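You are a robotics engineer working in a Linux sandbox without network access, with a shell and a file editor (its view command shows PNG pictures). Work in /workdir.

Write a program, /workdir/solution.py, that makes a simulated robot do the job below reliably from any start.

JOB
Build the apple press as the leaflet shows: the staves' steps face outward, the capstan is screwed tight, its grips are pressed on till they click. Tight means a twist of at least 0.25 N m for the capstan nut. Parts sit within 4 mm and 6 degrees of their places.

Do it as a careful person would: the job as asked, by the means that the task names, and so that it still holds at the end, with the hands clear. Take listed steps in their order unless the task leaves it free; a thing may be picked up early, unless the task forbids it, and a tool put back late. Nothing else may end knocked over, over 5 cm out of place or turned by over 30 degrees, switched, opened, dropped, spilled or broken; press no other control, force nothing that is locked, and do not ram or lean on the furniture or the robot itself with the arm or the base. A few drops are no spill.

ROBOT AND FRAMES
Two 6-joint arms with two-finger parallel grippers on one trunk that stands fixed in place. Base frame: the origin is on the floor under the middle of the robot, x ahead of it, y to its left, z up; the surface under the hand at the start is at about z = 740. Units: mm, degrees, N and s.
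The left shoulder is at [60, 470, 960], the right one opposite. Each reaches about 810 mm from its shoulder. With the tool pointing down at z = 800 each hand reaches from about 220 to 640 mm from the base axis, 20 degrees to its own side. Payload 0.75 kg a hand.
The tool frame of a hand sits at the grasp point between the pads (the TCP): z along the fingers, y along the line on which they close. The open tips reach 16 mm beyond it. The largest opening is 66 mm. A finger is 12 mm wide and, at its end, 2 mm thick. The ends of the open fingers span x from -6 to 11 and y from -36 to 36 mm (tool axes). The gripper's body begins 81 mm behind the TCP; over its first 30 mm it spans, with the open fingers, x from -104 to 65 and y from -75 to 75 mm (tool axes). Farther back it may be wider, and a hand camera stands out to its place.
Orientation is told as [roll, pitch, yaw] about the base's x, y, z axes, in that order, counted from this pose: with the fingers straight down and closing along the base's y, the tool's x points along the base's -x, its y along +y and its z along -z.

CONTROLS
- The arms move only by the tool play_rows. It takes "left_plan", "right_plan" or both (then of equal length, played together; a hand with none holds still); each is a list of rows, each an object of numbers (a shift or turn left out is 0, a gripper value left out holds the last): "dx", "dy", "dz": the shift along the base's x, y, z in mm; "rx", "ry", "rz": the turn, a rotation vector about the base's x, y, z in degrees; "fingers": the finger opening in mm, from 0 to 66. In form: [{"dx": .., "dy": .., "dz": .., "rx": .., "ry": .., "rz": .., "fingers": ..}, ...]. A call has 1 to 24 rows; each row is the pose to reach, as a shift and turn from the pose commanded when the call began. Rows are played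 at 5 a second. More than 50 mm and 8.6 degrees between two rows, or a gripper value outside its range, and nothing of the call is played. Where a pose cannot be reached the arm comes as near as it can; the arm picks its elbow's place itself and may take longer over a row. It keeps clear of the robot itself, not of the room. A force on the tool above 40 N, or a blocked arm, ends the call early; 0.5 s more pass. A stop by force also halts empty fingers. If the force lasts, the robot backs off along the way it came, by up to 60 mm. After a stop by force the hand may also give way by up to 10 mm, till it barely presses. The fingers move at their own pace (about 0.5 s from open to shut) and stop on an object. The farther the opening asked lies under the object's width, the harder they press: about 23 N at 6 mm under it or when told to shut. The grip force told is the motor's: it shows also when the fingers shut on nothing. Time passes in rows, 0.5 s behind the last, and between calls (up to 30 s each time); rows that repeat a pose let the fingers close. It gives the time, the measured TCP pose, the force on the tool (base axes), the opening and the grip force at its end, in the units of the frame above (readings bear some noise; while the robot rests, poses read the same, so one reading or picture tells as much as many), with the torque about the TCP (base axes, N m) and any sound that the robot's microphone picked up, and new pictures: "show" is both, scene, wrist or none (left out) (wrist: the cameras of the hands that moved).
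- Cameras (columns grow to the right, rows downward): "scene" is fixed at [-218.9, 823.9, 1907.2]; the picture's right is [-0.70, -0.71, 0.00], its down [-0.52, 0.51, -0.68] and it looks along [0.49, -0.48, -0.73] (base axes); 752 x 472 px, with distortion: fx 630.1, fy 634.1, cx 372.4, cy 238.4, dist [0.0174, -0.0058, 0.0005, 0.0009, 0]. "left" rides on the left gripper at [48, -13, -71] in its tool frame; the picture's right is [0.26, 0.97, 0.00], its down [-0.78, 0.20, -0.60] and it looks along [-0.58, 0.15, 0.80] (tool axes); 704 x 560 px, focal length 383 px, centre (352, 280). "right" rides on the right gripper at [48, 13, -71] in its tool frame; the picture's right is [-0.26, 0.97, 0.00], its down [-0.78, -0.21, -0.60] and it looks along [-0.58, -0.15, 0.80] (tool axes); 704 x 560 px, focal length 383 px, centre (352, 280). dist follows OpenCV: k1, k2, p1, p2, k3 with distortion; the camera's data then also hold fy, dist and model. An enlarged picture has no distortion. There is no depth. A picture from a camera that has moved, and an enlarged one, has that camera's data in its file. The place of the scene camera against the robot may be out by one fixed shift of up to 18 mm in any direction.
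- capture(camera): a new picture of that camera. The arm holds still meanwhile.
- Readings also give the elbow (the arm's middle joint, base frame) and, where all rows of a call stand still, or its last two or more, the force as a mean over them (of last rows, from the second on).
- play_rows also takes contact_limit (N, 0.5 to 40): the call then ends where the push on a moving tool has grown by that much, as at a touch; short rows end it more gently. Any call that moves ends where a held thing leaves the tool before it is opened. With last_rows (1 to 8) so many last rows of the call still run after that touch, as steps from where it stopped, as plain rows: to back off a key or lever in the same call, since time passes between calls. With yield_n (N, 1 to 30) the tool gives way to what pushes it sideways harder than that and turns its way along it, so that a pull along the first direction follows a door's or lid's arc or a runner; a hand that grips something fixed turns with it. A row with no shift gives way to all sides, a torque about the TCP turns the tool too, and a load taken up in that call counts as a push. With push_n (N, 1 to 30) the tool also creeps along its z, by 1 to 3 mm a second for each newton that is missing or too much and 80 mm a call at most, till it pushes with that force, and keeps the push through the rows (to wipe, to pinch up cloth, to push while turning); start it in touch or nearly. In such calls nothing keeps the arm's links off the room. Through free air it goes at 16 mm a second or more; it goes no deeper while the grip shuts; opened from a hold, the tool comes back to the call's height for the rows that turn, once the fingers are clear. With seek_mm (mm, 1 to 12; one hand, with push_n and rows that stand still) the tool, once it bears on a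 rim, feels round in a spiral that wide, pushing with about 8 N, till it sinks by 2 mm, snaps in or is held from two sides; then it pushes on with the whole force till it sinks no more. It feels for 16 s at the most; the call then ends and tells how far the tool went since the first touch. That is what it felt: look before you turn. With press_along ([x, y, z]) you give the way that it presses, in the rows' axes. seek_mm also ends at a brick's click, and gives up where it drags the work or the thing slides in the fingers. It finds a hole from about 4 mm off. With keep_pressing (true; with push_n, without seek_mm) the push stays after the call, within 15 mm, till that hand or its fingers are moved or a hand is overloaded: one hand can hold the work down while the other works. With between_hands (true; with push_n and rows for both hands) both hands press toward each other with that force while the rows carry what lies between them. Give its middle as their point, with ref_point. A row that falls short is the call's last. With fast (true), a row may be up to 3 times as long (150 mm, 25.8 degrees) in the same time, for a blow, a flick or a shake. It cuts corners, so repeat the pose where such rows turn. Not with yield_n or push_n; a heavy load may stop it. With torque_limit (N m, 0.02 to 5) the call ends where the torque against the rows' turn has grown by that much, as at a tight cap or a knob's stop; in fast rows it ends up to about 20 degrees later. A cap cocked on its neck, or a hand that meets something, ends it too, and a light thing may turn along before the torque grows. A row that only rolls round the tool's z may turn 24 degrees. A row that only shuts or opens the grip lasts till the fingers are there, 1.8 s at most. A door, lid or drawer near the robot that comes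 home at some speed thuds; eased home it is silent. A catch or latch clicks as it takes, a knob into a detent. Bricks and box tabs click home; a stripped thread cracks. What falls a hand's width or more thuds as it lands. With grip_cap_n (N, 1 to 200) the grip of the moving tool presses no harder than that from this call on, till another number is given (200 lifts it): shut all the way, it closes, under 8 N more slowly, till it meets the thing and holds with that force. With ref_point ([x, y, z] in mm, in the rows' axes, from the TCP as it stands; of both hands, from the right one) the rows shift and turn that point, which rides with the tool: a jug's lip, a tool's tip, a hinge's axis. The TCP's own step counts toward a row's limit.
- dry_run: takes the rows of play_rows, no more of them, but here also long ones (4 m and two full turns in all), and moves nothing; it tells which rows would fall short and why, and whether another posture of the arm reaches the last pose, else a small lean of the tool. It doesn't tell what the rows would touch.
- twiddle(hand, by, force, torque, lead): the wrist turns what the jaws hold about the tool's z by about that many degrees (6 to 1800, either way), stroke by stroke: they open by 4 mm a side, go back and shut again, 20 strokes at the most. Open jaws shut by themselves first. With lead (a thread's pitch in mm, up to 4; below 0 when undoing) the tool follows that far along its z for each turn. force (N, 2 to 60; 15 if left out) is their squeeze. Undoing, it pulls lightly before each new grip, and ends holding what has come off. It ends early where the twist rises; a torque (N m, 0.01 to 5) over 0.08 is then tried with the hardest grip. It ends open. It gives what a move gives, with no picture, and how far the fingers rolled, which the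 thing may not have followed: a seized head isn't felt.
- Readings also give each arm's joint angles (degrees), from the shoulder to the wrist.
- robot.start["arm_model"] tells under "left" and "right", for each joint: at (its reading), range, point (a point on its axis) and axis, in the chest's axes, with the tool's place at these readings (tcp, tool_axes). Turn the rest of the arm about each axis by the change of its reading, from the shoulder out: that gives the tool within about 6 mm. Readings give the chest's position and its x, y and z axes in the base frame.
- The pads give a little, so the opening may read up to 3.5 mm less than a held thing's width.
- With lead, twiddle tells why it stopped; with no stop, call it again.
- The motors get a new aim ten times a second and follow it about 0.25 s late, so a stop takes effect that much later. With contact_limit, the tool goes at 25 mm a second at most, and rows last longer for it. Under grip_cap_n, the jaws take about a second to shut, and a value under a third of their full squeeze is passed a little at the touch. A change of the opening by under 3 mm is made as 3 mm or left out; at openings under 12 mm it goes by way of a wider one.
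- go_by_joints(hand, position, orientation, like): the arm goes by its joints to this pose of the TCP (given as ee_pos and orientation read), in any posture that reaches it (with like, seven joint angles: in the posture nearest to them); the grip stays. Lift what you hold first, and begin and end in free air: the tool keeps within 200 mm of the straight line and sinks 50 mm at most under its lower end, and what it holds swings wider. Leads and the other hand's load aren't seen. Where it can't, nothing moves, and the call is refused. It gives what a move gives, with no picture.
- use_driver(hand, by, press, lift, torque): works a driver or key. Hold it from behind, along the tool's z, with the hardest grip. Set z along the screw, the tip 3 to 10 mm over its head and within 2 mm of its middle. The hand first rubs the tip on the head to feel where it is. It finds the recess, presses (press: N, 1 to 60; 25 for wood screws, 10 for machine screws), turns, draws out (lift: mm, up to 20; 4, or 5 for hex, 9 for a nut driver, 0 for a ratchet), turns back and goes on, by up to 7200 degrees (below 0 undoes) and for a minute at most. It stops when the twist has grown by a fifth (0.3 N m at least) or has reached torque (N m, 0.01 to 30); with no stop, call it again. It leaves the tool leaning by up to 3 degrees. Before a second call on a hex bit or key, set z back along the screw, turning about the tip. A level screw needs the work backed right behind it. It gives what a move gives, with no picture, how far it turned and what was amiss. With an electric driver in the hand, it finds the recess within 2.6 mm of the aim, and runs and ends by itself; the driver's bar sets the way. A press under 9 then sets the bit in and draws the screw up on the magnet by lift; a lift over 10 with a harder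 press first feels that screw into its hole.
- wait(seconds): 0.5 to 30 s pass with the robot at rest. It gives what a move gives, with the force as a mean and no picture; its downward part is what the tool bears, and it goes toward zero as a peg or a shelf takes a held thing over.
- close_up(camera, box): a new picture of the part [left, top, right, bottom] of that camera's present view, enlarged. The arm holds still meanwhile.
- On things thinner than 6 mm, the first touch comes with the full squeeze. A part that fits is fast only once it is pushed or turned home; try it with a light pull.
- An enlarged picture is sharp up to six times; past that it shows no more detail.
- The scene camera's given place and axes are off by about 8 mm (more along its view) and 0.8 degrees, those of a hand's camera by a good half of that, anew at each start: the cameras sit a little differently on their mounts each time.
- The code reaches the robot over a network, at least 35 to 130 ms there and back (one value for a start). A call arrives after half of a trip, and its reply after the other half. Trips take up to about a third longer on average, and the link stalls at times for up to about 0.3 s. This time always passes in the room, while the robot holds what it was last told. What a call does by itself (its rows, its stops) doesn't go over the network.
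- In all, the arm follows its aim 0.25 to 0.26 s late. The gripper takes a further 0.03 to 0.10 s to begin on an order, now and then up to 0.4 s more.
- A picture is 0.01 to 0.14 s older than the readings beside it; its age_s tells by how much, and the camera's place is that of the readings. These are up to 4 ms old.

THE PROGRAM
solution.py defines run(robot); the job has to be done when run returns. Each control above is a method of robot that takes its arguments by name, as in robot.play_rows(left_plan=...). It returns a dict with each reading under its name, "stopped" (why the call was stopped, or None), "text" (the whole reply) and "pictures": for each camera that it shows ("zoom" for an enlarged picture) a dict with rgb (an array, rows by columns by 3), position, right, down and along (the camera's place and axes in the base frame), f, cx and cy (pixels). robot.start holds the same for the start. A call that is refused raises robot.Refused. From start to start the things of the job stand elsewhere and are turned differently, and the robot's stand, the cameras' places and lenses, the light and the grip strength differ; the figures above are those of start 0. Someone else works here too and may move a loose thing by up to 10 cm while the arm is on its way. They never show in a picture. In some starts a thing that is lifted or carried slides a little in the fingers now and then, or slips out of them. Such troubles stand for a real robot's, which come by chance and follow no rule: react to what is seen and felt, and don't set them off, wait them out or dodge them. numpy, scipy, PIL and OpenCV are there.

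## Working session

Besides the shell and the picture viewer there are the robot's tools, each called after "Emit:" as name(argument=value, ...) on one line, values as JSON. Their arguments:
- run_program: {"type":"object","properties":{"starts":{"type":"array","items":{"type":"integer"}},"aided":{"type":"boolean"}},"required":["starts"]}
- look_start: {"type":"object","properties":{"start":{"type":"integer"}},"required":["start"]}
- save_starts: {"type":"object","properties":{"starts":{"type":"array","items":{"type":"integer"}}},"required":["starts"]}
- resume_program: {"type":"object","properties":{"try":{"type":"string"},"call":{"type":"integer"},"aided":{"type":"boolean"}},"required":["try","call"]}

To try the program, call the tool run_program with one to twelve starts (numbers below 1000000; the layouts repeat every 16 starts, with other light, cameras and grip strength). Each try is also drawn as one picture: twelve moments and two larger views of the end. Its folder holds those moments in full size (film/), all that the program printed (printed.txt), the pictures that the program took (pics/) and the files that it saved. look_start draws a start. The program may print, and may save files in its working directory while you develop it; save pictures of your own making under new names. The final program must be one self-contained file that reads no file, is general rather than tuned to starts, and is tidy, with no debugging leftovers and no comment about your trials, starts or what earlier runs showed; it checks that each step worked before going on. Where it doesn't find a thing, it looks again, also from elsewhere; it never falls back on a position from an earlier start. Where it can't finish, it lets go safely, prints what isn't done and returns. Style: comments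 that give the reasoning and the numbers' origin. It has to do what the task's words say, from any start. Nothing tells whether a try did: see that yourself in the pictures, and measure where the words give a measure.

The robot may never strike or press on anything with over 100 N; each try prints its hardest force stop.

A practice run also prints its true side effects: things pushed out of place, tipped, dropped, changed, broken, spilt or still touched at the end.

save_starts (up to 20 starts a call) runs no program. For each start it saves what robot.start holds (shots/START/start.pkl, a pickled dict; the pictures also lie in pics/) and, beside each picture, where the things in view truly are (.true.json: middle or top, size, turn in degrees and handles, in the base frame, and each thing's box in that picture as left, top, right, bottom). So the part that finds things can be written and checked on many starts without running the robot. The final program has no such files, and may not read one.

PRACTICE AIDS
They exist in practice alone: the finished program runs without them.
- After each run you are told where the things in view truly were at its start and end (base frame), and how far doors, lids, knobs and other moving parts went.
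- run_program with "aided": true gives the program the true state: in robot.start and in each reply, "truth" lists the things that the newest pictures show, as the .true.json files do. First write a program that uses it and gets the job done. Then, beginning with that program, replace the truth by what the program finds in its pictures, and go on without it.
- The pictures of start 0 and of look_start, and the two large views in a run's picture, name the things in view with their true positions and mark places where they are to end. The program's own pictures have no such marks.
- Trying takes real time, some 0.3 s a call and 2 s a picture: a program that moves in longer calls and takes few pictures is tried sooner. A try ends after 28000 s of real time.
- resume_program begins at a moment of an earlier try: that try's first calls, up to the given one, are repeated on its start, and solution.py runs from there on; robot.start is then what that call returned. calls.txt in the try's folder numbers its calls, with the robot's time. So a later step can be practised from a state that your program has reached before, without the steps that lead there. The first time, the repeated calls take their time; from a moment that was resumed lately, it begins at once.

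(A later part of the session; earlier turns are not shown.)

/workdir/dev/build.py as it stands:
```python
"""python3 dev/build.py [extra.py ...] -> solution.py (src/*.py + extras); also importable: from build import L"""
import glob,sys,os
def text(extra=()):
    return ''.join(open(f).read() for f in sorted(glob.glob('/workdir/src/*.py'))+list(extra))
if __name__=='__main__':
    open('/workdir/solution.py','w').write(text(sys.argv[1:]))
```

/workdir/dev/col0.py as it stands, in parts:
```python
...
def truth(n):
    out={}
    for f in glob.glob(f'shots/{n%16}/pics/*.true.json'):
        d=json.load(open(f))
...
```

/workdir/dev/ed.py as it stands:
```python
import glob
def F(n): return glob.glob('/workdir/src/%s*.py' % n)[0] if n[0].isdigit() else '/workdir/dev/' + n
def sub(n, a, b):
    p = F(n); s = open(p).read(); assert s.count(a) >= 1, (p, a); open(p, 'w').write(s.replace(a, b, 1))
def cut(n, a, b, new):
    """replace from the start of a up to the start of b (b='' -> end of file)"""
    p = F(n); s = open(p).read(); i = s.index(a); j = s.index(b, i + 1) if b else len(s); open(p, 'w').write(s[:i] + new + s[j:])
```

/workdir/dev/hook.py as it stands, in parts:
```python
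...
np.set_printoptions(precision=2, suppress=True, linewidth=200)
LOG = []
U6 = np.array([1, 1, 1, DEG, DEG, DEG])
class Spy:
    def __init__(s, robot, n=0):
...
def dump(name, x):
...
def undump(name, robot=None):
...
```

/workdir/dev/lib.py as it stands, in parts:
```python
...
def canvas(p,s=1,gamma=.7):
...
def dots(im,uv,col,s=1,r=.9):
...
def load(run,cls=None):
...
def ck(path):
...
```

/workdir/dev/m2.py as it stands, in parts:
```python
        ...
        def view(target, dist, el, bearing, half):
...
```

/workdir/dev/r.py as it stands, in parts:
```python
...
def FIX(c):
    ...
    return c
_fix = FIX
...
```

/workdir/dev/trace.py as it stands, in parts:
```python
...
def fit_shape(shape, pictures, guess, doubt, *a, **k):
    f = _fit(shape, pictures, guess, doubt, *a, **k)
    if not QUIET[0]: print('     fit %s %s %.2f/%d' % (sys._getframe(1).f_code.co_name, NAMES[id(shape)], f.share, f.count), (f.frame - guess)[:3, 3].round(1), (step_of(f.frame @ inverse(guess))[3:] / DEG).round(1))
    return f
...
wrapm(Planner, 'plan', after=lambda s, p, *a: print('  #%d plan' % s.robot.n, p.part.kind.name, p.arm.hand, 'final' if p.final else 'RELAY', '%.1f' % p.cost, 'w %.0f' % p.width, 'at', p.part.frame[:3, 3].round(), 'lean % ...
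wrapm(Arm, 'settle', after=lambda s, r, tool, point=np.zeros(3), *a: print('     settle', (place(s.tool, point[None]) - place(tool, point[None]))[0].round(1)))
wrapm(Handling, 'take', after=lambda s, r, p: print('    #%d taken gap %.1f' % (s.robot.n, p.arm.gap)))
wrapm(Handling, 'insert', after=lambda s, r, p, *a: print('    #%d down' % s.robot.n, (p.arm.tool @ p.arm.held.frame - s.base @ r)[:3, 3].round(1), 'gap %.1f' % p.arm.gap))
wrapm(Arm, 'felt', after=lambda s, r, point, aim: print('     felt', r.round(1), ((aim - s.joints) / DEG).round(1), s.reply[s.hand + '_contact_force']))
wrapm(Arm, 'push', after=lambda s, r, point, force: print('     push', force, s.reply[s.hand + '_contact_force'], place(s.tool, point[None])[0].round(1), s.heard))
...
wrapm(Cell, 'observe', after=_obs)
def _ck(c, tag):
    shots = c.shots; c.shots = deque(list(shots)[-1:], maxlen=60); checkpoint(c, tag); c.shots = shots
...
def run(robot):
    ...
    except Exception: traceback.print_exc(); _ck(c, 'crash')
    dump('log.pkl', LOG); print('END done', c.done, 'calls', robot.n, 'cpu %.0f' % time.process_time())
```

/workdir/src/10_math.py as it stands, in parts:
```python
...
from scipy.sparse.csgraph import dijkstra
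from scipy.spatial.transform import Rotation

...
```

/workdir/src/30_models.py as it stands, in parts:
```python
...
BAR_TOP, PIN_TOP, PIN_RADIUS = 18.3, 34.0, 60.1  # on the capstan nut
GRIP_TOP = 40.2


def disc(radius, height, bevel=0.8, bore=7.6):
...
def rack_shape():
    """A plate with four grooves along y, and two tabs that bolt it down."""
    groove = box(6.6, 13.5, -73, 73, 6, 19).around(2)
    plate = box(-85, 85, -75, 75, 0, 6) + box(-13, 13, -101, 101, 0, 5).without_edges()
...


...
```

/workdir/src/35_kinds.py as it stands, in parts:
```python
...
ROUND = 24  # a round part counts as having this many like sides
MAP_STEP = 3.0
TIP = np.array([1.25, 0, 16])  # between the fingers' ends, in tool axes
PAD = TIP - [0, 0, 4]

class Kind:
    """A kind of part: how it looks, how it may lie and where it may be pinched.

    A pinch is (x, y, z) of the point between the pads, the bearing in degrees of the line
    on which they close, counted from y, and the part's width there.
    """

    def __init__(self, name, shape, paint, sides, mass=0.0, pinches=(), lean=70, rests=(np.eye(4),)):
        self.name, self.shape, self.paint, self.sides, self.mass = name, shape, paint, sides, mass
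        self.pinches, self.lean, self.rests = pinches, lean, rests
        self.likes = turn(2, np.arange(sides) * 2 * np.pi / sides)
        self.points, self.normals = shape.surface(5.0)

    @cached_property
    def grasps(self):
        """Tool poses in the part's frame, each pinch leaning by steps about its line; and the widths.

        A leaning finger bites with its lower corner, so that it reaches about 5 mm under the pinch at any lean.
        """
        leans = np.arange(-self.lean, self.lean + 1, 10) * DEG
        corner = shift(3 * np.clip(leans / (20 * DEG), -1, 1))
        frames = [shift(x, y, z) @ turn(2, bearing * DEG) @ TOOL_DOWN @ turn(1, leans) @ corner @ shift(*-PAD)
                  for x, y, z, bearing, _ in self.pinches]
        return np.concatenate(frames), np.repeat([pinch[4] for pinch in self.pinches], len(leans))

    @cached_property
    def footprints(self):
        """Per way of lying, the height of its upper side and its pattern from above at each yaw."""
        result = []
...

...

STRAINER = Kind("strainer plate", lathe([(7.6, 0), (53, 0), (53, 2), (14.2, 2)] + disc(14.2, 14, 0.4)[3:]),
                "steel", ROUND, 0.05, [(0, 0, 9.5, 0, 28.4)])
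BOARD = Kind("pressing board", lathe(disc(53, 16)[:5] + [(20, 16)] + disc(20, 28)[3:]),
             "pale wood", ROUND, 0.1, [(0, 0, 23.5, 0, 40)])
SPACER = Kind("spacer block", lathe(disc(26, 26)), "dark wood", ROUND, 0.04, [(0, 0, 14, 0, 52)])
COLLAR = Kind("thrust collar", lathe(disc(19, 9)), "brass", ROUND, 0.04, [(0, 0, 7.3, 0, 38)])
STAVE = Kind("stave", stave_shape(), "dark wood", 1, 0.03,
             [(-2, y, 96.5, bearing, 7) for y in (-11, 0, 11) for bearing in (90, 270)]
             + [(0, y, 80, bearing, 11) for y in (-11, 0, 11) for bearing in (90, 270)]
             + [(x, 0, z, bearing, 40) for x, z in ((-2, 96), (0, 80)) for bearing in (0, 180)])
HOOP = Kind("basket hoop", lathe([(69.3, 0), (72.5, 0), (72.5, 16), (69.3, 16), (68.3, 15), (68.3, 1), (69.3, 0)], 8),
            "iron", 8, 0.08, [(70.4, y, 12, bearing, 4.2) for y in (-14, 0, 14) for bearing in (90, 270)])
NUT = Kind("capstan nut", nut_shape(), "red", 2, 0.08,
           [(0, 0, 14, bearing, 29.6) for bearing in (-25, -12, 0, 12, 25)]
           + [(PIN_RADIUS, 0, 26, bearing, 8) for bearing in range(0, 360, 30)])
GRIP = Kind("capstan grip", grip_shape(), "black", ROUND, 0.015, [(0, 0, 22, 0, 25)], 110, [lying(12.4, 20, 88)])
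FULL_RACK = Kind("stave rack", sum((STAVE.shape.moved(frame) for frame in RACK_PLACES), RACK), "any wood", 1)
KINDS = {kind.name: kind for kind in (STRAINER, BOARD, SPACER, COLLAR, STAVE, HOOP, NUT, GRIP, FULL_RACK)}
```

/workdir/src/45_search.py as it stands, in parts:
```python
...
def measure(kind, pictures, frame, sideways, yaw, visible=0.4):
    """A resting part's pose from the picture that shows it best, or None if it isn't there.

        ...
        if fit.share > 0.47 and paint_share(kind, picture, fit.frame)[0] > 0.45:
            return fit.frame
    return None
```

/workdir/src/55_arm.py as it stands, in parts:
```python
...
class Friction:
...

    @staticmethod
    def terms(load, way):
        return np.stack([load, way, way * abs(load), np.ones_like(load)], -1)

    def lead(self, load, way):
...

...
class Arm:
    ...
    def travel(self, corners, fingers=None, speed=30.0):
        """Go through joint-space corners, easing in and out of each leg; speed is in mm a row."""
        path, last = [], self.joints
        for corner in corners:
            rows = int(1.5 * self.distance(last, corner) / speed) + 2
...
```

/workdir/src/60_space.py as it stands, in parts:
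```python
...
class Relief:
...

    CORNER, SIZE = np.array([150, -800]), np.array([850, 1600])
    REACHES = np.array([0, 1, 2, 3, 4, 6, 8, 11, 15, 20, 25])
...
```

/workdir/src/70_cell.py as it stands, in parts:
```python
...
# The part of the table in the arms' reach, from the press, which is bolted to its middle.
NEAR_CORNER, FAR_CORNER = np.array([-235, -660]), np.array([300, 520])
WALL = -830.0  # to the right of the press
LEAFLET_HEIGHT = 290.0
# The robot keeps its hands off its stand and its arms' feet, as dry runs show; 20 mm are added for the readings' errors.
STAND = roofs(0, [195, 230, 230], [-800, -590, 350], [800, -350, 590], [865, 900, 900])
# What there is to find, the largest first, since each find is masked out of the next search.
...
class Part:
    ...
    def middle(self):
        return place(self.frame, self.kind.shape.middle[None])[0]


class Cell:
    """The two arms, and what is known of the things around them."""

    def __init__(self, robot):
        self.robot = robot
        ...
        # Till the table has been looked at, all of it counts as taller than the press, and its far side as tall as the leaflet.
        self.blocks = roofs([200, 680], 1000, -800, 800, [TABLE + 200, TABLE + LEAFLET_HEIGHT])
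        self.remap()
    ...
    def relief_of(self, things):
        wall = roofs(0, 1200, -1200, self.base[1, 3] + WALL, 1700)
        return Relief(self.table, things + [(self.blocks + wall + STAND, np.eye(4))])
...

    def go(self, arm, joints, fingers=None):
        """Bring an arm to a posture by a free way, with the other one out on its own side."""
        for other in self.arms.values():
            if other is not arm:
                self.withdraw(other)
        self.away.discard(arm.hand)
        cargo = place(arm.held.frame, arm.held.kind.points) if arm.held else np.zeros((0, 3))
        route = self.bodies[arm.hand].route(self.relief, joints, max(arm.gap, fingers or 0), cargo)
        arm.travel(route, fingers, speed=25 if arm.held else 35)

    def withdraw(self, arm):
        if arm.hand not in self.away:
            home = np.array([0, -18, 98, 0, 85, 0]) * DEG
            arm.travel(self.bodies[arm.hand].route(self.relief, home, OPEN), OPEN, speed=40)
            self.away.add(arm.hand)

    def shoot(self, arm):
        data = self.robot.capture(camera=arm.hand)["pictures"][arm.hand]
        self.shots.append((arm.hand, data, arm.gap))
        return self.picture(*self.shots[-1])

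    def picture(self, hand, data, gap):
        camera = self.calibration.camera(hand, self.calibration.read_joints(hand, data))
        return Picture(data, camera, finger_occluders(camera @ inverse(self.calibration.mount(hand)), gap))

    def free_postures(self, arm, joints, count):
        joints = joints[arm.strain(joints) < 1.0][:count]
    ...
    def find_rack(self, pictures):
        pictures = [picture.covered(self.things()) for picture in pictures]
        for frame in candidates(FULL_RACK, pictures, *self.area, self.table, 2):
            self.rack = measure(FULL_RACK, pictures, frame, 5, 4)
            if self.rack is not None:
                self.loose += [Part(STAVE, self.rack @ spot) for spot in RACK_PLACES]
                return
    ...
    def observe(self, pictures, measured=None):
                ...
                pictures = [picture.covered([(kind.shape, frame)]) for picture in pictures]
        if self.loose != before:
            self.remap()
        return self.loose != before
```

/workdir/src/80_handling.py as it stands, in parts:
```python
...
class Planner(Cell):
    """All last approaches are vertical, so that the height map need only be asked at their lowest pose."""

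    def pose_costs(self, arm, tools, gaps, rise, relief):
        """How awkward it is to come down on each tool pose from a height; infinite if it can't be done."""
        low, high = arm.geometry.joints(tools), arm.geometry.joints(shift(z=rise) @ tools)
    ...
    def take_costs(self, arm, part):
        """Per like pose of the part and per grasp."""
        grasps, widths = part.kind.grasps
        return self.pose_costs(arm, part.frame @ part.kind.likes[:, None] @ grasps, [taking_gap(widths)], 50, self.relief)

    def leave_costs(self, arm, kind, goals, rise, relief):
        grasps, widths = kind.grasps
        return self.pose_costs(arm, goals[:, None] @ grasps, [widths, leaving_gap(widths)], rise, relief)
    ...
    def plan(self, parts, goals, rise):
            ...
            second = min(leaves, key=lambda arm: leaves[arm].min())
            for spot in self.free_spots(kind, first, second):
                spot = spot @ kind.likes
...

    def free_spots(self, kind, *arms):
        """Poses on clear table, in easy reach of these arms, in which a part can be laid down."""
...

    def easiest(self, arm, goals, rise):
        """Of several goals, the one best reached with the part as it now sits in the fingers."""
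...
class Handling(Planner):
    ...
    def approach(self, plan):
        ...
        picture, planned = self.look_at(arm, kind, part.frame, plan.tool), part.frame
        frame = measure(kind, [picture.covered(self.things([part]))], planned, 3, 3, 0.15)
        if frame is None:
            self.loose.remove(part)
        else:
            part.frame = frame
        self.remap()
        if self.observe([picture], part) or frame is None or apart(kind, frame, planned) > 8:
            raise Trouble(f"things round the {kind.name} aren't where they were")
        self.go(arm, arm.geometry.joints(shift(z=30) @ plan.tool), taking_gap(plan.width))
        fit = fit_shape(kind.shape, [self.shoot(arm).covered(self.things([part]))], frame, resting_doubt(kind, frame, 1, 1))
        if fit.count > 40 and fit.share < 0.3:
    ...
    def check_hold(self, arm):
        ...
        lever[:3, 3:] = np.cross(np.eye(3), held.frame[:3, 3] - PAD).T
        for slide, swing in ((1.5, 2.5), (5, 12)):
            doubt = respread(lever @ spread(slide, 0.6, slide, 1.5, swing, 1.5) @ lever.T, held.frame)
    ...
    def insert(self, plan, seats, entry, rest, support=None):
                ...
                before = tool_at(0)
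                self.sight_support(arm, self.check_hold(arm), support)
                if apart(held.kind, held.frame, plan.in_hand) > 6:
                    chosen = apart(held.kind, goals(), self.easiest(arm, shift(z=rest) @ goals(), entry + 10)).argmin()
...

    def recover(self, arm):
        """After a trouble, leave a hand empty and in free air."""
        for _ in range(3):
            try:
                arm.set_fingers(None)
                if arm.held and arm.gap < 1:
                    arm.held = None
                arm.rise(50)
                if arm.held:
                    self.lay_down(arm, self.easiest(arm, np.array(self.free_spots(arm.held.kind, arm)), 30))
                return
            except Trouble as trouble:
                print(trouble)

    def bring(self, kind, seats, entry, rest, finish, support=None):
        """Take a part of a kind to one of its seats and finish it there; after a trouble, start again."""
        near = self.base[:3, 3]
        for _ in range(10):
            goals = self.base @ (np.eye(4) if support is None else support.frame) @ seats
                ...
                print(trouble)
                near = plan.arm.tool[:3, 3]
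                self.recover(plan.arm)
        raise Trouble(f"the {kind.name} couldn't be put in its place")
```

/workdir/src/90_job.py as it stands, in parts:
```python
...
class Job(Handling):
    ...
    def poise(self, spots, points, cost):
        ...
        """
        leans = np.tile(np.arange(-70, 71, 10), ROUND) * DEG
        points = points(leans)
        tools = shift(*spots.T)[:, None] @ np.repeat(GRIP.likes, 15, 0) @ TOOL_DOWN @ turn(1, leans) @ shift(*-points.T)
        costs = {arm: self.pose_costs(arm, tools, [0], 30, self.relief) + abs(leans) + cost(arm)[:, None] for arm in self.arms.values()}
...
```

```bash
cd /workdir; python3 - <<'E'
import sys; sys.path.insert(0,'/workdir/dev')
from lib import *
L=undump(f'/workdir/runs/035_start5/log.pkl'); c=ck('/workdir/runs/035_start5/ck_0279.pkl'); a=c.arms['right']
print(c.base[:3,3], a.offsets/DEG)
for e in L:
    if e['r'].get('stopped') and e['n']>270:
        r=e['r']; q=a.geometry.joints(read_tool(r,'right'))+a.offsets; l=a.geometry.links(q)
        print(e['n'],(q/DEG).round(),[x[:3,3].round() for x in l[1:]], r['right_contact_force'], place(l[-1],c.bodies['right'].palm).min(0))
h,d,g=c.shots[-1]; p=c.picture(h,d,g); im=canvas(p)
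for x in range(200,900,50):
    for y in (-650,-700,-600): dots(im,p.project(np.array([[x,y+c.base[1,3],c.table]])),(0,255,0) if y==-650 else (0,0,255),1,2)
cv2.imwrite('tmp/m.png',im)
E
ls runs/035_start5/pics | tail -12; grep -n "hoop" runs/035_start8/printed.txt | grep plan | cut -c1-150
```

```text
[534.33   2.53 791.68] [ 0.76  0.22 -0.3  -0.9  -0.88 -3.02]
275 [-48.  36.  87.  33. 105.  30.] [array([ 209., -636., 1169.]), array([ 377., -824., 1006.]), array([ 377., -824., 1006.]), array([ 369., -656.,  898.])] [1.2, 2.9, 5.1] [ 295.36 -853.99  868.28]
279 [-48.  32.  85.  34. 109.  33.] [array([ 200., -626., 1183.]), array([ 379., -823., 1045.]), array([ 379., -823., 1045.]), array([ 369., -656.,  936.])] [-2.3, 2.8, -2.1] [ 296.58 -853.5   906.8 ]
283 [-47.  30.  83.  34. 113.  36.] [array([ 198., -620., 1188.]), array([ 384., -823., 1069.]), array([ 384., -823., 1069.]), array([ 372., -656.,  960.])] [-3.3, 4.7, -4.5] [ 300.84 -853.27  931.48]
287 [-47.  28.  80.  36. 117.  39.] [array([ 191., -612., 1197.]), array([ 384., -822., 1104.]), array([ 384., -822., 1104.]), array([ 372., -655.,  995.])] [-6.2, 6.2, -3.4] [ 300.19 -853.    965.81]
291 [-47.  28.  80.  36. 117.  39.] [array([ 193., -613., 1196.]), array([ 387., -823., 1104.]), array([ 387., -823., 1104.]), array([ 374., -656.,  993.])] [-3.0, 3.9, -3.8] [ 302.44 -853.34  965.42]
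295 [-47.  29.  80.  35. 116.  38.] [array([ 194., -614., 1194.]), array([ 387., -823., 1097.]), array([ 387., -823., 1097.]), array([ 375., -657.,  987.])] [-1.0, 1.8, -2.5] [ 303.13 -853.38  958.78]
299 [-47.  29.  80.  36. 117.  39.] [array([ 193., -614., 1195.]), array([ 388., -822., 1102.]), array([ 388., -822., 1102.]), array([ 376., -656.,  992.])] [-3.8, 5.3, -4.0] [ 304.07 -853.03  963.95]
306_right.json
306_right.png
310_right.json
310_right.png
312_right.json
312_right.png
314_right.json
314_right.png
316_right.json
316_right.png
318_right.json
318_right.png
281:  #542 plan basket hoop left RELAY 22.0 w 4 at [608. 282. 738.] lean 30/30
289:  #560 plan basket hoop left RELAY 22.0 w 4 at [643.  94. 738.] lean 30/30
297:  #578 plan basket hoop left RELAY 22.0 w 4 at [403. 364. 738.] lean 20/20
306:  #594 plan basket hoop left RELAY 22.0 w 4 at [613. 109. 738.] lean 20/20
314:  #613 plan basket hoop left RELAY 22.0 w 4 at [403. 364. 738.] lean 30/30
322:  #633 plan basket hoop left RELAY 22.0 w 4 at [613. 109. 738.] lean 30/30
330:  #652 plan basket hoop left RELAY 22.0 w 4 at [402. 363. 738.] lean 20/20
338:  #671 plan basket hoop left RELAY 22.0 w 4 at [613. 109. 738.] lean 20/20
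346:  #693 plan basket hoop left RELAY 22.0 w 4 at [403. 365. 738.] lean 20/20
358:  #713 plan basket hoop left RELAY 22.0 w 4 at [439. 313. 738.] lean 19/20
```

View /workdir/runs/035_start5/film.png

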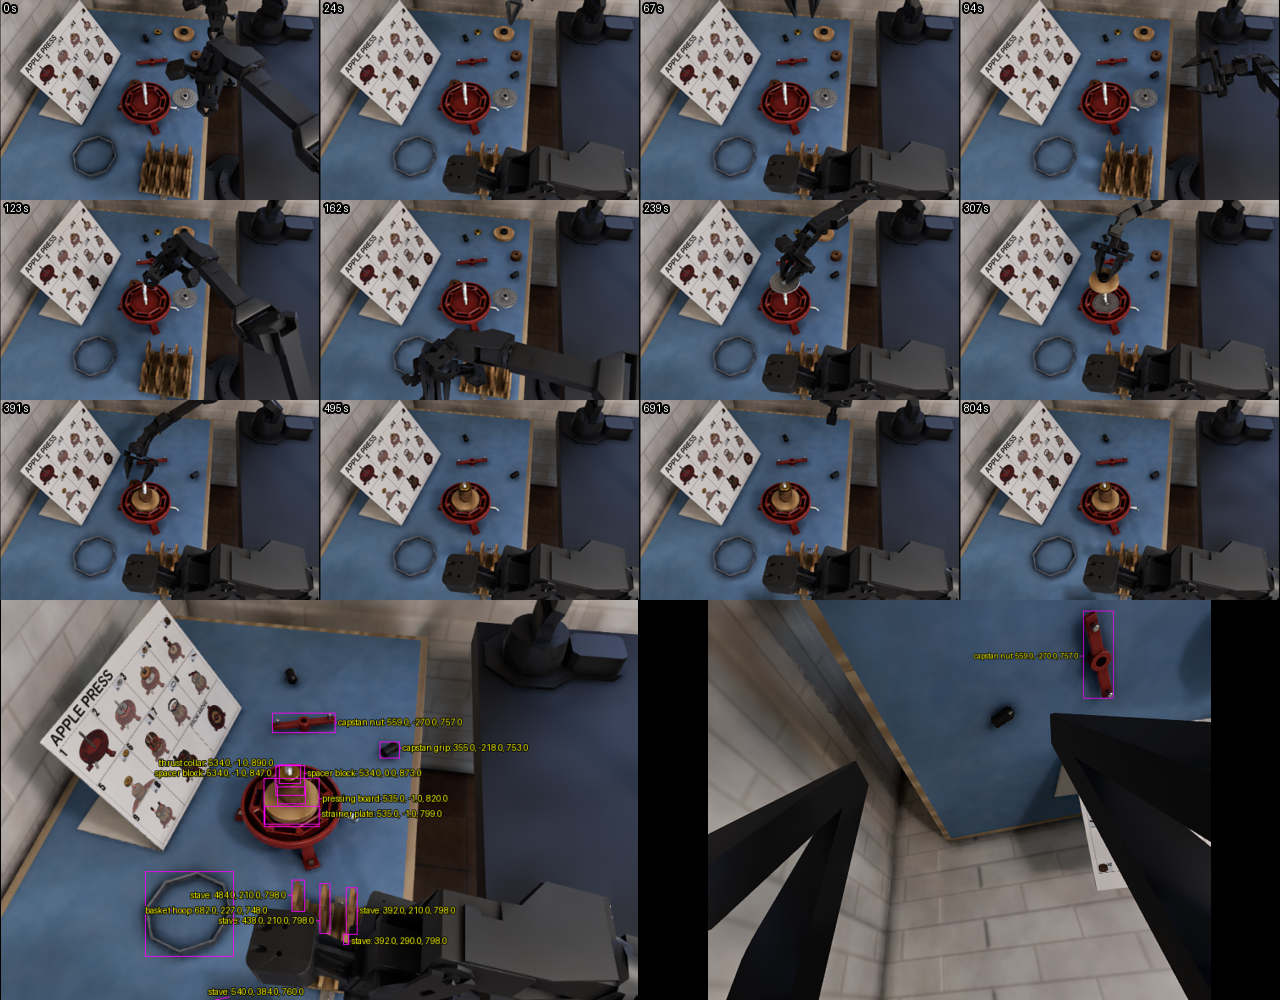

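```bash
cd /workdir; python3 - <<'E'
import sys; sys.path.insert(0,'/workdir/dev')
from lib import *
import json
def pics(run,c,lo=0,hi=1e9):
    out=[]
    for f in sorted(glob.glob(f'/workdir/runs/{run}/pics/*.json')):
        n,h=f.split('/')[-1][:-5].split('_')[:2]
        if h not in HANDS or not lo<=int(n)<=hi or f.endswith('true.json'): continue
        d=json.load(open(f)); d['rgb']=cv2.imread(f[:-4]+'png')[...,::-1].copy(); out.append((int(n),c.picture(h,d,OPEN)))
    return out
ims=[]
for run in ('035_start5','035_start8'):
    c=ck(run); P=pics(run,c,1,90)
    g=level_grid(c.base[:2,3]+[-330,-800],c.base[:2,3]+[520,800],c.table,1.4)
    acc=np.zeros(g.shape);w=np.zeros(g.shape[:2])+1e-9
    for n,p in P:
        px=p.project(g); rays=p.frame[:3,3]-g; v=(sample(p.clear,px)*p.holds(px)*unit(rays)[...,2]**2*(400/norm(rays))**2)**4
        acc+=sample(canvas(p),px)*v[...,None]; w+=v
    im=(acc/w[...,None]).astype(np.uint8)
    for y in range(-800,800,100): cv2.putText(im,str(y),(int((y+800)/1.4),10),0,.35,(0,255,255)); im[::6,int((y+800)/1.4)]=255
    for x in range(-300,520,100): cv2.putText(im,str(x),(0,int((x+330)/1.4)),0,.35,(0,255,255)); im[int((x+330)/1.4),::6]=255
    hgt=c.relief.height(g)>c.table+200; im[cv2.morphologyEx(hgt.astype(np.uint8),cv2.MORPH_GRADIENT,np.ones((2,2)))>0]=(0,0,255)
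    ims.append(im)
cv2.imwrite('tmp/m.png',np.concatenate(ims))
E
cat runs/035_start5/pics/306_right.json | cut -c1-400
```

```text
{"position": [374.2, -575.6, 948.3], "right": [-0.9498, 0.1762, -0.2585], "down": [0.2686, 0.8831, -0.3848], "along": [0.1606, -0.4349, -0.886], "f": 383.2, "cx": 352.0, "cy": 280.0, "age_s": 0.05}
```

View /workdir/tmp/m.png

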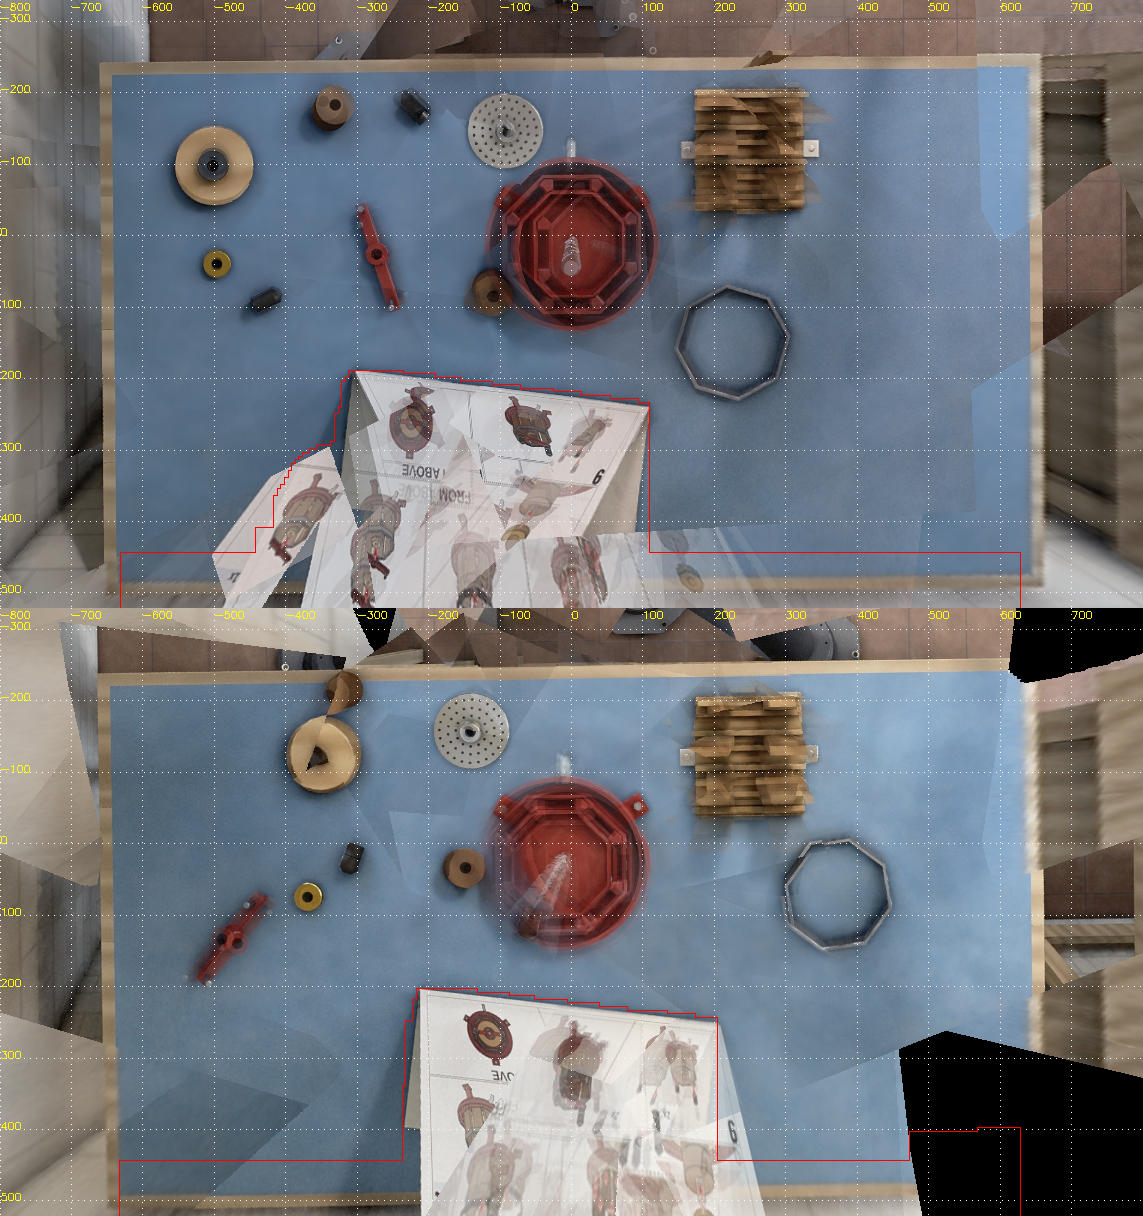

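```bash
cd /workdir; for r in 1 5 8 9; do ls -l --time-style=full-iso runs/035_start$r/ck_* | awk '{print $7}' | sed -n '1p;$p' | tr '\n' ' '; echo; done
cat >> dev/lib.py <<'E'
import json
def pics(run,c,lo=0,hi=1e9,gap=66):
    out=[]
    for f in sorted(glob.glob(f'/workdir/runs/{run}/pics/*.json')):
        n,h=f.split('/')[-1][:-5].split('_')[:2]
        if h not in HANDS or not lo<=int(n)<=hi or f.endswith('true.json'): continue
        d=json.load(open(f)); d['rgb']=cv2.imread(f[:-4]+'png')[...,::-1].copy(); out.append((int(n),c.picture(h,d,gap)))
    return out
E
python3 - <<'E'
import sys; sys.path.insert(0,'/workdir/dev')
from lib import *
c=ck('/workdir/runs/035_start8/ck_0542.pkl')
print(c.base[:3,3])
goals=c.base@shift(z=STAVE_STEP+9)@HOOP.likes
G,W=HOOP.grasps
for h,a in c.arms.items():
    tools=(goals[:,None]@G).reshape(-1,4,4); low=a.geometry.joints(tools); high=a.geometry.joints(shift(z=25)@tools)
    ok=a.allows(low)&a.allows(high)
    print(h,ok.sum())
    if ok.any():
        f,r=np.min([c.bodies[h].room(c.relief,low[ok],np.full(ok.sum(),g)) for g in (4.2,12.2)],0)
        for k in np.argsort(-f)[:6]: print('  ',f[k].round(1),r[k].round(1),(low[ok][k]/DEG).round(),place(inverse(c.base),tools[ok][k][None,:3,3]).round(), (np.arccos(-tools[ok][k][2,2])/DEG).round())
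c=ck('/workdir/runs/035_start1/ck_0606.pkl')
print(c.base[:3,3],[(p.kind.name,p.frame[:3,3].round(),p.frame[:3,2].round(2)) for p in c.loose])
p=c.loose[0]
for h,a in c.arms.items():
    t=c.take_costs(a,p); print(h,np.sort(t.ravel())[:5])
    G,W=GRIP.grasps; tools=(p.frame@GRIP.likes[:,None]@G).reshape(-1,4,4); tools=tools[(abs(tools[:,2,1])<.2)&(tools[:,2,2]<.3)]
    low=a.geometry.joints(tools); ok=a.allows(low)&a.allows(a.geometry.joints(shift(z=50)@tools))
    if ok.any():
        f,r=c.bodies[h].room(c.relief,low[ok],np.full(ok.sum(),41.)); print(f.round(1),r.round(1),(np.arccos(-tools[ok][:,2,2])/DEG).round())
print(c.relief.height(np.array([[x,p.frame[1,3],0] for x in range(600,760,10)])))
E
```

```text
02:26:24.740262042 02:46:56.988307079 
02:26:18.140261800 02:35:43.632282469 
02:26:37.724262516 02:50:09.100314101 
02:26:00.300261148 02:40:37.996293228 
[543.95 -88.98 790.29]
left 43
   0.6 13.5 [-59.  59.  48.  77.  56. -97.] [[  4.  70. 118.]] 70.0
   0.6 17.0 [-59.  59.  48.  77.  56.  82.] [[  3.  70. 116.]] 70.0
   0.6 17.0 [ -60.   57.   52.   78.   57. -100.] [[-10.  70. 118.]] 70.0
   0.6 17.0 [-60.  57.  52.  78.  57.  80.] [[-11.  70. 116.]] 70.0
   0.6 17.0 [-61.  55.  55.  79.  58.  77.] [[-25.  70. 116.]] 70.0
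   0.6 17.0 [ -61.   55.   55.   79.   58. -102.] [[-24.  70. 118.]] 70.0
right 236
   1.0 17.0 [ 42.  47.  44.   0.  89. 132.] [[-70.  -1. 122.]] 0.0
   1.0 17.0 [ 42.  45.  49.   0.  86. -49.] [[-70. -13. 122.]] 0.0
   1.0 17.0 [37. 43. 53.  0. 85. 81.] [[-49. -51. 122.]] 0.0
   1.0 17.0 [ 39.  42.  54.   0.  84. -97.] [[-61. -39. 122.]] 0.0
   1.0 17.0 [39. 42. 54.  0. 84. 83.] [[-59. -41. 122.]] 0.0
   1.0 17.0 [ 41.  44.  50.   0.  86. 131.] [[-70. -15. 122.]] 0.0
[484.25  55.02 792.38] [('capstan grip', array([ 638., -166.,  752.]), array([0.2 , 0.98, 0.03]))]
left [inf inf inf inf inf]
right [inf inf inf inf inf]
[ 740.38  740.38  740.38  740.38  764.13  757.88  740.38  740.38  740.38  740.38  740.38  740.38  740.38  740.38 1029.88 1029.88]
```

```bash
cd /workdir
sed -n 1,66p src/20_mesh.py; grep -n "RACK_PLACES" src/30_models.py
```

```text
# ---------------------------------------------------------------- shapes

class Shape:
    """A surface of flat four-sided faces, with sample points along its edges.

    Each sample has its place, the edge's direction and the outward normals of the faces
    to the edge's left and right.
    """

    def __init__(self, faces, edges):
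        self.faces, self.edges = faces, edges
        self.normals = face_normals(faces)
        corners = faces.reshape(-1, 3)
        self.middle = (corners.min(0) + corners.max(0)) / 2
        self.radius = norm(corners - self.middle).max()

    def __add__(self, other):
        return Shape(np.concatenate([self.faces, other.faces]), np.concatenate([self.edges, other.edges]))

    def moved(self, frame):
        edges = self.edges @ frame[:3, :3].T
        edges[:, 0] += frame[:3, 3]
        return Shape(place(frame, self.faces), edges)

    def mirrored(self):
        """The mirror image in y."""
        return Shape(self.faces[:, ::-1] * [1, -1, 1], self.edges[:, [0, 1, 3, 2]] * [1, -1, 1])

    def around(self, count):
        """Copies at even steps round the z axis."""
        return sum((self.moved(turn(2, k * 2 * np.pi / count)) for k in range(1, count)), self)

    def without_edges(self, test=lambda points: np.ones(len(points), bool)):
        return Shape(self.faces, self.edges[~test(self.edges[:, 0])])

    def surface(self, spacing):
        """Points all over the surface and their normals, about so far apart."""
        points, normals = [], []
        for (a, b, c, d), normal in zip(self.faces, self.normals):
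            u = np.linspace(0, 1, int(max(norm(b - a), norm(c - d)) / spacing) + 2)[:, None, None]
            v = np.linspace(0, 1, int(max(norm(d - a), norm(c - b)) / spacing) + 2)[None, :, None]
            points.append(((a + (b - a) * u) * (1 - v) + (d + (c - d) * u) * v).reshape(-1, 3))
            normals.append(np.tile(normal, (len(points[-1]), 1)))
        points, normals = np.concatenate(points), np.concatenate(normals)
        keep = np.unique(np.round(points / (0.7 * spacing)), axis=0, return_index=True)[1]
        return points[keep], normals[keep]

    def hides(self, eye, points, depth=0.6):
        """Which points lie behind a face, by more than depth, as seen from the eye."""
        hidden = np.zeros(len(points), bool)
        rays, to_middle = points - eye, self.middle - eye
        along = np.clip(rays @ to_middle / dot(rays, rays), 0, 1)
        near = norm(rays * along[:, None] - to_middle) < self.radius
        if near.any():
            height = dot(self.normals, eye - self.faces[:, 0])
            corners = (self.faces[height > 0] - eye).astype(np.float32)
            rays = rays[near].astype(np.float32)
            through = rays @ self.normals[height > 0].T + height[height > 0] < -depth
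            for k in range(4):
                through &= rays @ np.cross(corners[:, k], corners[:, k - 1]).T >= 0
            hidden[near] = through.any(1)
        return hidden


85:RACK_PLACES = np.array([shift(x, y, 6) for x in (-69, -23, 23, 69) for y in (-40, 40)])
```

```bash
cd /workdir/dev; cat > /tmp/e.py <<'E'
from ed import *
cut('35','class Kind:','    @cached_property\n    def footprints','''class Kind:
    """A kind of part: how it looks, how it may lie and where it may then be pinched.

    Each way of lying, the usual one first, is the part's pose on a table and a list of
    pinches. A pinch is (x, y, z) of the point between the pads, the bearing in degrees of
    the line on which they close, counted from y, and the part's width there.
    """

    def __init__(self, name, shape, paint, sides, mass, *ways):
        self.name, self.shape, self.paint, self.sides, self.mass, self.ways = name, shape, paint, sides, mass, ways
        self.rests = np.array([rest for rest, _ in ways])
        self.likes = turn(2, np.arange(sides) * 2 * np.pi / sides)
        self.points, self.normals = shape.surface(5.0)

    @cached_property
    def grasps(self):
        """Tool poses in the part's frame, each pinch leaning by steps about its line; the widths; and a cost for the unusual ones.

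        A leaning finger bites with its lower corner, so that it reaches about 5 mm under the pinch at any lean.
        """
        corner = shift(3 * np.clip(LEANS / (20 * DEG), -1, 1))
        frames, widths, costs = zip(*[
            (inverse(rest) @ shift(x, y, z) @ turn(2, bearing * DEG) @ TOOL_DOWN @ turn(1, LEANS) @ corner @ shift(*-PAD),
             width, 0.6 * (way > 0))
            for way, (rest, pinches) in enumerate(self.ways) for x, y, z, bearing, width in pinches])
        return np.concatenate(frames), np.repeat(widths, len(LEANS)), np.repeat(costs, len(LEANS))

''')
sub('35','MAP_STEP = 3.0\n','LEANS = np.arange(-70, 71, 10) * DEG\nUPRIGHT = np.eye(4)\nMAP_STEP = 3.0\n')
cut('35','STRAINER = Kind','KINDS = ','''STRAINER = Kind("strainer plate", lathe([(7.6, 0), (53, 0), (53, 2), (14.2, 2)] + disc(14.2, 14, 0.4)[3:]),
                "steel", ROUND, 0.05, (UPRIGHT, [(0, 0, 9.5, 0, 28.4)]))
BOARD = Kind("pressing board", lathe(disc(53, 16)[:5] + [(20, 16)] + disc(20, 28)[3:]),
             "pale wood", ROUND, 0.1, (UPRIGHT, [(0, 0, 23.5, 0, 40)]))
SPACER = Kind("spacer block", lathe(disc(26, 26)), "dark wood", ROUND, 0.04,
              (UPRIGHT, [(0, 0, 14, 0, 52)]), (lying(26, 13), [(0, 0, 24, 0, 52)]))
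COLLAR = Kind("thrust collar", lathe(disc(19, 9)), "brass", ROUND, 0.04, (UPRIGHT, [(0, 0, 7.3, 0, 38)]))
STAVE = Kind("stave", stave_shape(), "dark wood", 1, 0.03,
             (UPRIGHT, [(x, y, z, bearing, width) for x, z, width in ((-2, 96.5, 7), (0, 80, 11))
                        for y in (-11, 0, 11) for bearing in (90, 270)]
              + [(x, 0, z, bearing, 40) for x, z in ((-2, 96), (0, 80)) for bearing in (0, 180)]),
             *[(lying(height, 52) @ turn(2, roll * DEG), [(26, 0, z, bearing, width) for bearing in (0, 180)])
               for height, z, width, rolls in ((5.5, 7.3, 40, (0, 180)), (20, 30, 11, (90, 270))) for roll in rolls])
HOOP = Kind("basket hoop", lathe([(69.3, 0), (72.5, 0), (72.5, 16), (69.3, 16), (68.3, 15), (68.3, 1), (69.3, 0)], 8),
            "iron", 8, 0.08, (UPRIGHT, [(70.4, y, 12, bearing, 4.2) for y in (-14, 0, 14) for bearing in (90, 270)]))
NUT = Kind("capstan nut", nut_shape(), "red", 2, 0.08,
           (UPRIGHT, [(0, 0, 14, bearing, 29.6) for bearing in (-25, -12, 0, 12, 25)]
            + [(PIN_RADIUS, 0, 26, bearing, 8) for bearing in range(0, 360, 30)]),
           (lying(14.8, 11) @ turn(2, 90 * DEG), [(16, y, 14.8, 0, 8) for y in (-PIN_RADIUS, PIN_RADIUS)]))
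GRIP = Kind("capstan grip", grip_shape(), "black", ROUND, 0.015,
            (lying(12.4, 20, 88), [(5, 0, 12, 0, 25)]), (UPRIGHT, [(0, 0, 26, 0, 25)]))
FULL_RACK = Kind("stave rack", sum((STAVE.shape.moved(frame) for frame in RACK_PLACES), RACK), "any wood", 1, 0, (UPRIGHT, []))
''')
sub('35','KINDS = {kind.name: kind for kind in (STRAINER, BOARD, SPACER, COLLAR, STAVE, HOOP, NUT, GRIP, FULL_RACK)}\n','')
sub('hook.py','LOG = []\n','LOG = []\nKINDS = {kind.name: kind for kind in (STRAINER, BOARD, SPACER, COLLAR, STAVE, HOOP, NUT, GRIP, FULL_RACK)}\n')
sub('45','''"""A resting part's pose from''','''"""A resting part's fit in''')
sub('45','            return fit.frame\n','            return fit\n')
sub('30','GRIP_TOP = 40.2\n','GRIP_TOP = 40.2\nRACK_TOP = 19.0\n')
sub('30','-73, 73, 6, 19)','-73, 73, 6, RACK_TOP)')
sub('60','np.array([150, -800]), np.array([850, 1600])','np.array([150, -900]), np.array([850, 1750])')
sub('70','''NEAR_CORNER, FAR_CORNER = np.array([-235, -660]), np.array([300, 520])
WALL = -830.0  # to the right of the press
''','''NEAR_CORNER, FAR_CORNER = np.array([-240, -640]), np.array([330, 560])
TABLE_RIM = roofs([-260, -260], [-222, 500], [-680, -680], [680, -636], 0.5 - BOWL_FLOOR)  # wooden, so it could pass for a stave
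WALL = -830.0  # to the right of the press
''')
sub('70','self.base[1, 3] + WALL, 1700)','max(self.base[1, 3] + WALL, -895), 1700)')
sub('70','roofs([200, 680], 1000, -800, 800,','roofs([200, 680], 1000, -900, 850,')
sub('70','[-800, -590, 350], [800, -350, 590]','[-900, -590, 350], [850, -350, 590]')
cut('70','    def go(self','    def shoot(','''    def go(self, arm, joints, fingers=None):
        """Bring an arm to a posture, with the other one out on its own side."""
        for other in self.arms.values():
            if other is not arm:
                self.withdraw(other)
        self.away.discard(arm.hand)
        self.move(arm, joints, fingers, 25 if arm.held else 35)

    def withdraw(self, arm):
        if arm.hand not in self.away:
            self.move(arm, np.array([0, -18, 98, 0, 85, 0]) * DEG, None if arm.held else OPEN, 40)
            self.away.add(arm.hand)

    def move(self, arm, joints, fingers, speed):
        """Go by a free way. The fingers take their new opening first, once they are clear of what they would sweep."""
        body = self.bodies[arm.hand]
        if fingers is not None and abs(fingers - arm.gap) > 2:
            heights = np.arange(0, 80, 10)
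            postures = arm.geometry.joints(shift(z=heights) @ arm.tool)
            room = np.min([body.room(self.relief, postures, gap)[0] for gap in np.linspace(arm.gap, fingers, 5)], 0)
            if room[0] < 5:
                arm.rise(heights[room.clip(None, 8).argmax()])
        cargo = place(arm.held.frame, arm.held.kind.points) if arm.held else np.zeros((0, 3))
        arm.travel(body.route(self.relief, joints, arm.gap if fingers is None else fingers, cargo), fingers, speed)

''')
sub('55','''        path, last = [], self.joints
''','''        last = self.joints
        path = [] if fingers is None or abs(fingers - self.gap) < 2 else [last] * 2
''')
sub('70','''            self.rack = measure(FULL_RACK, pictures, frame, 5, 4)
            if self.rack is not None:
''','''            fit = measure(FULL_RACK, pictures, frame, 5, 4)
            if fit:
                self.rack = fit.frame
''')
cut('70','        pictures = [picture.covered(self.things()) for picture in pictures]\n        for kind in PARTS','        if self.loose != before:\n','''        pictures = [picture.covered(self.things() + [(TABLE_RIM, self.base)]) for picture in pictures]
        for kind in PARTS:
            # A part that isn't in view where it was may have been moved into view.
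            moved = [part for part in unseen if part.kind is kind and part.frame[2, 3] < self.table + 3 + 20 * (kind is GRIP)]
            count = self.missing()[kind] + len(moved)
            frames = candidates(kind, pictures, *self.area, self.table, count + 1) if count else []
            fits = [measure(kind, pictures, frame, 4, 6) for frame in frames
                    if self.relief.height(frame[:3, 3]) < self.table + LEAFLET_HEIGHT - 10]
            for fit in sorted(filter(None, fits), key=lambda fit: -fit.share):
                part = Part(kind, fit.frame)
                if not (self.missing()[kind] or moved) or any(part.overlaps(other) for other in self.loose):
                    continue
                if not self.missing()[kind]:
                    moved.sort(key=lambda other: -norm(other.middle - part.middle))
                    self.loose.remove(moved.pop())
                self.loose.append(part)
                pictures = [picture.covered([(kind.shape, fit.frame)]) for picture in pictures]
''')
sub('70','''        return place(self.frame, self.kind.shape.middle[None])[0]
''','''        return place(self.frame, self.kind.shape.middle[None])[0]

    def overlaps(self, other):
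        """Whether the two surfaces cut through each other, as two fits to one thing do."""
        gaps = KDTree(place(other.frame, other.kind.points)).query(place(self.frame, self.kind.points))[0]
        return np.mean(gaps < 4) > 0.2
''')
sub('10','from scipy.spatial.transform','from scipy.spatial import KDTree\nfrom scipy.spatial.transform')
sub('80','''        grasps, widths = part.kind.grasps
        return self.pose_costs(arm, part.frame @ part.kind.likes[:, None] @ grasps, [taking_gap(widths)], 50, self.relief)''','''        grasps, widths, costs = part.kind.grasps
        return costs + self.pose_costs(arm, part.frame @ part.kind.likes[:, None] @ grasps, [taking_gap(widths)], 50, self.relief)''')
sub('80','grasps, widths = kind.grasps','grasps, widths, _ = kind.grasps')
sub('80','''    @staticmethod
    def best_grasp(arm, part, take, goals, leave):
        total = take.min(0) + leave.min(0)
''','''    def best_grasp(self, arm, part, take, goals, leave):
        """After setbacks chance has a say, so that a failed grasp isn't tried over and over."""
        total = take.min(0) + leave.min(0) + RANDOM.uniform(-0.3, 0.3, take.shape[1]) * self.setbacks
''')
sub('80','''at their lowest pose."""
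''','''at their lowest pose."""

    setbacks = 0
''')
sub('80','self.free_spots(kind, first, second)','self.free_spots(kind, part.frame, first, second)')
cut('80','    def free_spots(','    def easiest(','''    def free_spots(self, kind, frame, *arms):
        """Poses in easy reach of these arms in which a part can be laid down, the usual way or much as it lies at a pose."""
        rests = kind.rests[sorted({0, np.argmax(kind.rests[:, 2, :3] @ frame[2, :3])})]
        radius = norm(place(rests, kind.points)[..., :2]).max()
        low, high = self.area
        spots = level_grid(low + radius + 15, high, self.table, 15).reshape(-1, 3)
        if kind is HOOP:  # too wide for the table between the press and the rack, but the emptied rack bears it
            spots = np.r_[spots, place(self.rack, level_grid([-20, -20], [21, 21], RACK_TOP, 20).reshape(-1, 3))]
        ring = np.linspace(0, radius + 5, 5)[:, None, None] * turn(2, np.arange(16) * np.pi / 8)[:, :3, 0]
        spots = spots[(self.relief.height(spots[:, None] + ring.reshape(-1, 3), 9) <= spots[:, 2:] + 0.5).all(1)]
        reach = np.max([abs(norm((spots - arm.geometry.shoulder)[:, :2]) - 420) for arm in arms], 0)
        return [shift(*spot) @ turn(2, RANDOM.uniform(0, 2 * np.pi)) @ rest for spot in distinct(spots[np.argsort(reach)], 45, 12)
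                for rest in rests for _ in range(1 if kind.sides == ROUND and rest[2, 2] > 0.9 else 4)]

''')
sub('80','''        frame = measure(kind, [picture.covered(self.things([part]))], planned, 3, 3, 0.15)
        if frame is None:
            self.loose.remove(part)
        else:
            part.frame = frame
        self.remap()
        if self.observe([picture], part) or frame is None or apart(kind, frame, planned) > 8:''','''        fit = measure(kind, [picture.covered(self.things([part]))], planned, 3, 3, 0.15)
        if fit:
            part.frame = fit.frame
        else:
            self.loose.remove(part)
        self.remap()
        if self.observe([picture], part) or not fit or apart(kind, part.frame, planned) > 8:''')
sub('80','self.things([part]))], frame, resting_doubt(kind, frame, 1, 1))','self.things([part]))], part.frame,\n                        resting_doubt(kind, part.frame, 1, 1))')
sub('80','((1.5, 2.5), (5, 12))','((1.5, 2.5), (5, 12), (7, 35))')
sub('80','''        self.check_hold(arm)
        tool = spot @''','''        with suppress(Trouble):
            self.check_hold(arm)
        tool = spot @''')
cut('80','    def recover(','    def bring(','''    def recover(self, arm):
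        """After a trouble, leave a hand empty and in free air."""
        for _ in range(3):
            try:
                if arm.held:
                    arm.set_fingers(0)
                    arm.held = arm.held if arm.gap > 1 else None
                arm.rise(50)
                if arm.held:
                    spots = self.free_spots(arm.held.kind, arm.tool @ arm.held.frame, arm)
                    self.lay_down(arm, self.easiest(arm, (np.array(spots)[:, None] @ arm.held.kind.likes).reshape(-1, 4, 4), 30))
                return
            except Trouble as trouble:
                print(trouble)

''')
sub('80','''        near = self.base[:3, 3]
        for _ in range(10):''','''        near, self.setbacks = self.base[:3, 3], 0
        for _ in range(12):''')
sub('80','''                near = plan.arm.tool[:3, 3]
''','''                near, self.setbacks = plan.arm.tool[:3, 3], self.setbacks + 1
''')
sub('90','''        leans = np.tile(np.arange(-70, 71, 10), ROUND) * DEG''','''        leans = np.tile(LEANS, ROUND)''')
sub('90','np.repeat(GRIP.likes, 15, 0)','np.repeat(GRIP.likes, len(LEANS), 0)')
sub('trace.py',"if not QUIET[0]: print(","if not QUIET[0] and (f.share > .4 or sys._getframe(1).f_code.co_name != '<genexpr>'): print(")
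sub('trace.py',"def _ck(c, tag):","""_measure = measure
def measure(kind, *a):
    f = _measure(kind, *a)
    if QUIET[0] and f: print('     found', kind.name, '%.2f/%d' % (f.share, f.count), f.frame[:3, 3].round(), f.frame[2, :3].round(1))
    return f
def _ck(c, tag):""")
sub('trace.py',"wrapm(Arm, 'felt',","0 and wrapm(Arm, 'felt',")
sub('trace.py',"wrapm(Arm, 'settle', after=lambda s, r, tool, point=np.zeros(3), *a: print('     settle', (place(s.tool, point[None]) - place(tool, point[None]))[0].round(1)))","""def _settle(s, r, tool, point=np.zeros(3), *a):
    e = (place(s.tool, point[None]) - place(tool, point[None]))[0]
    if norm(e * [1, 1, .4]) > 1.6: print('     settle', e.round(1))
wrapm(Arm, 'settle', after=_settle)""")
sub('trace.py',"    dump('log.pkl', LOG); print('END","    dump('log.pkl', LOG); print(' ' * 1500); print('END")
E
PYTHONPATH=. python3 /tmp/e.py; cd ..; echo "STOP_AT = 1" > dev/r.py; python3 dev/build.py dev/hook.py dev/trace.py dev/r.py; python3 -c "
import sys; sys.path.insert(0,'dev')
from lib import *
for k in KINDS.values():
    if k is not FULL_RACK: print(k.name,len(k.grasps[0]),[place(r,k.points)[:,2].min().round(1) for r in k.rests])
print(place(NUT.rests[1],np.array([[60.1,0,27]])))
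"
```

```text
strainer plate 15 [np.float64(0.0)]
pressing board 15 [np.float64(0.0)]
spacer block 30 [np.float64(0.0), np.float64(0.0)]
thrust collar 15 [np.float64(0.0)]
stave 360 [np.float64(0.0), np.float64(-0.0), np.float64(-0.0), np.float64(-0.0), np.float64(-0.0)]
basket hoop 90 [np.float64(0.0)]
capstan nut 285 [np.float64(0.0), np.float64(-0.0)]
capstan grip 30 [np.float64(-0.1), np.float64(0.0)]
[[16.  60.1 14.8]]
```

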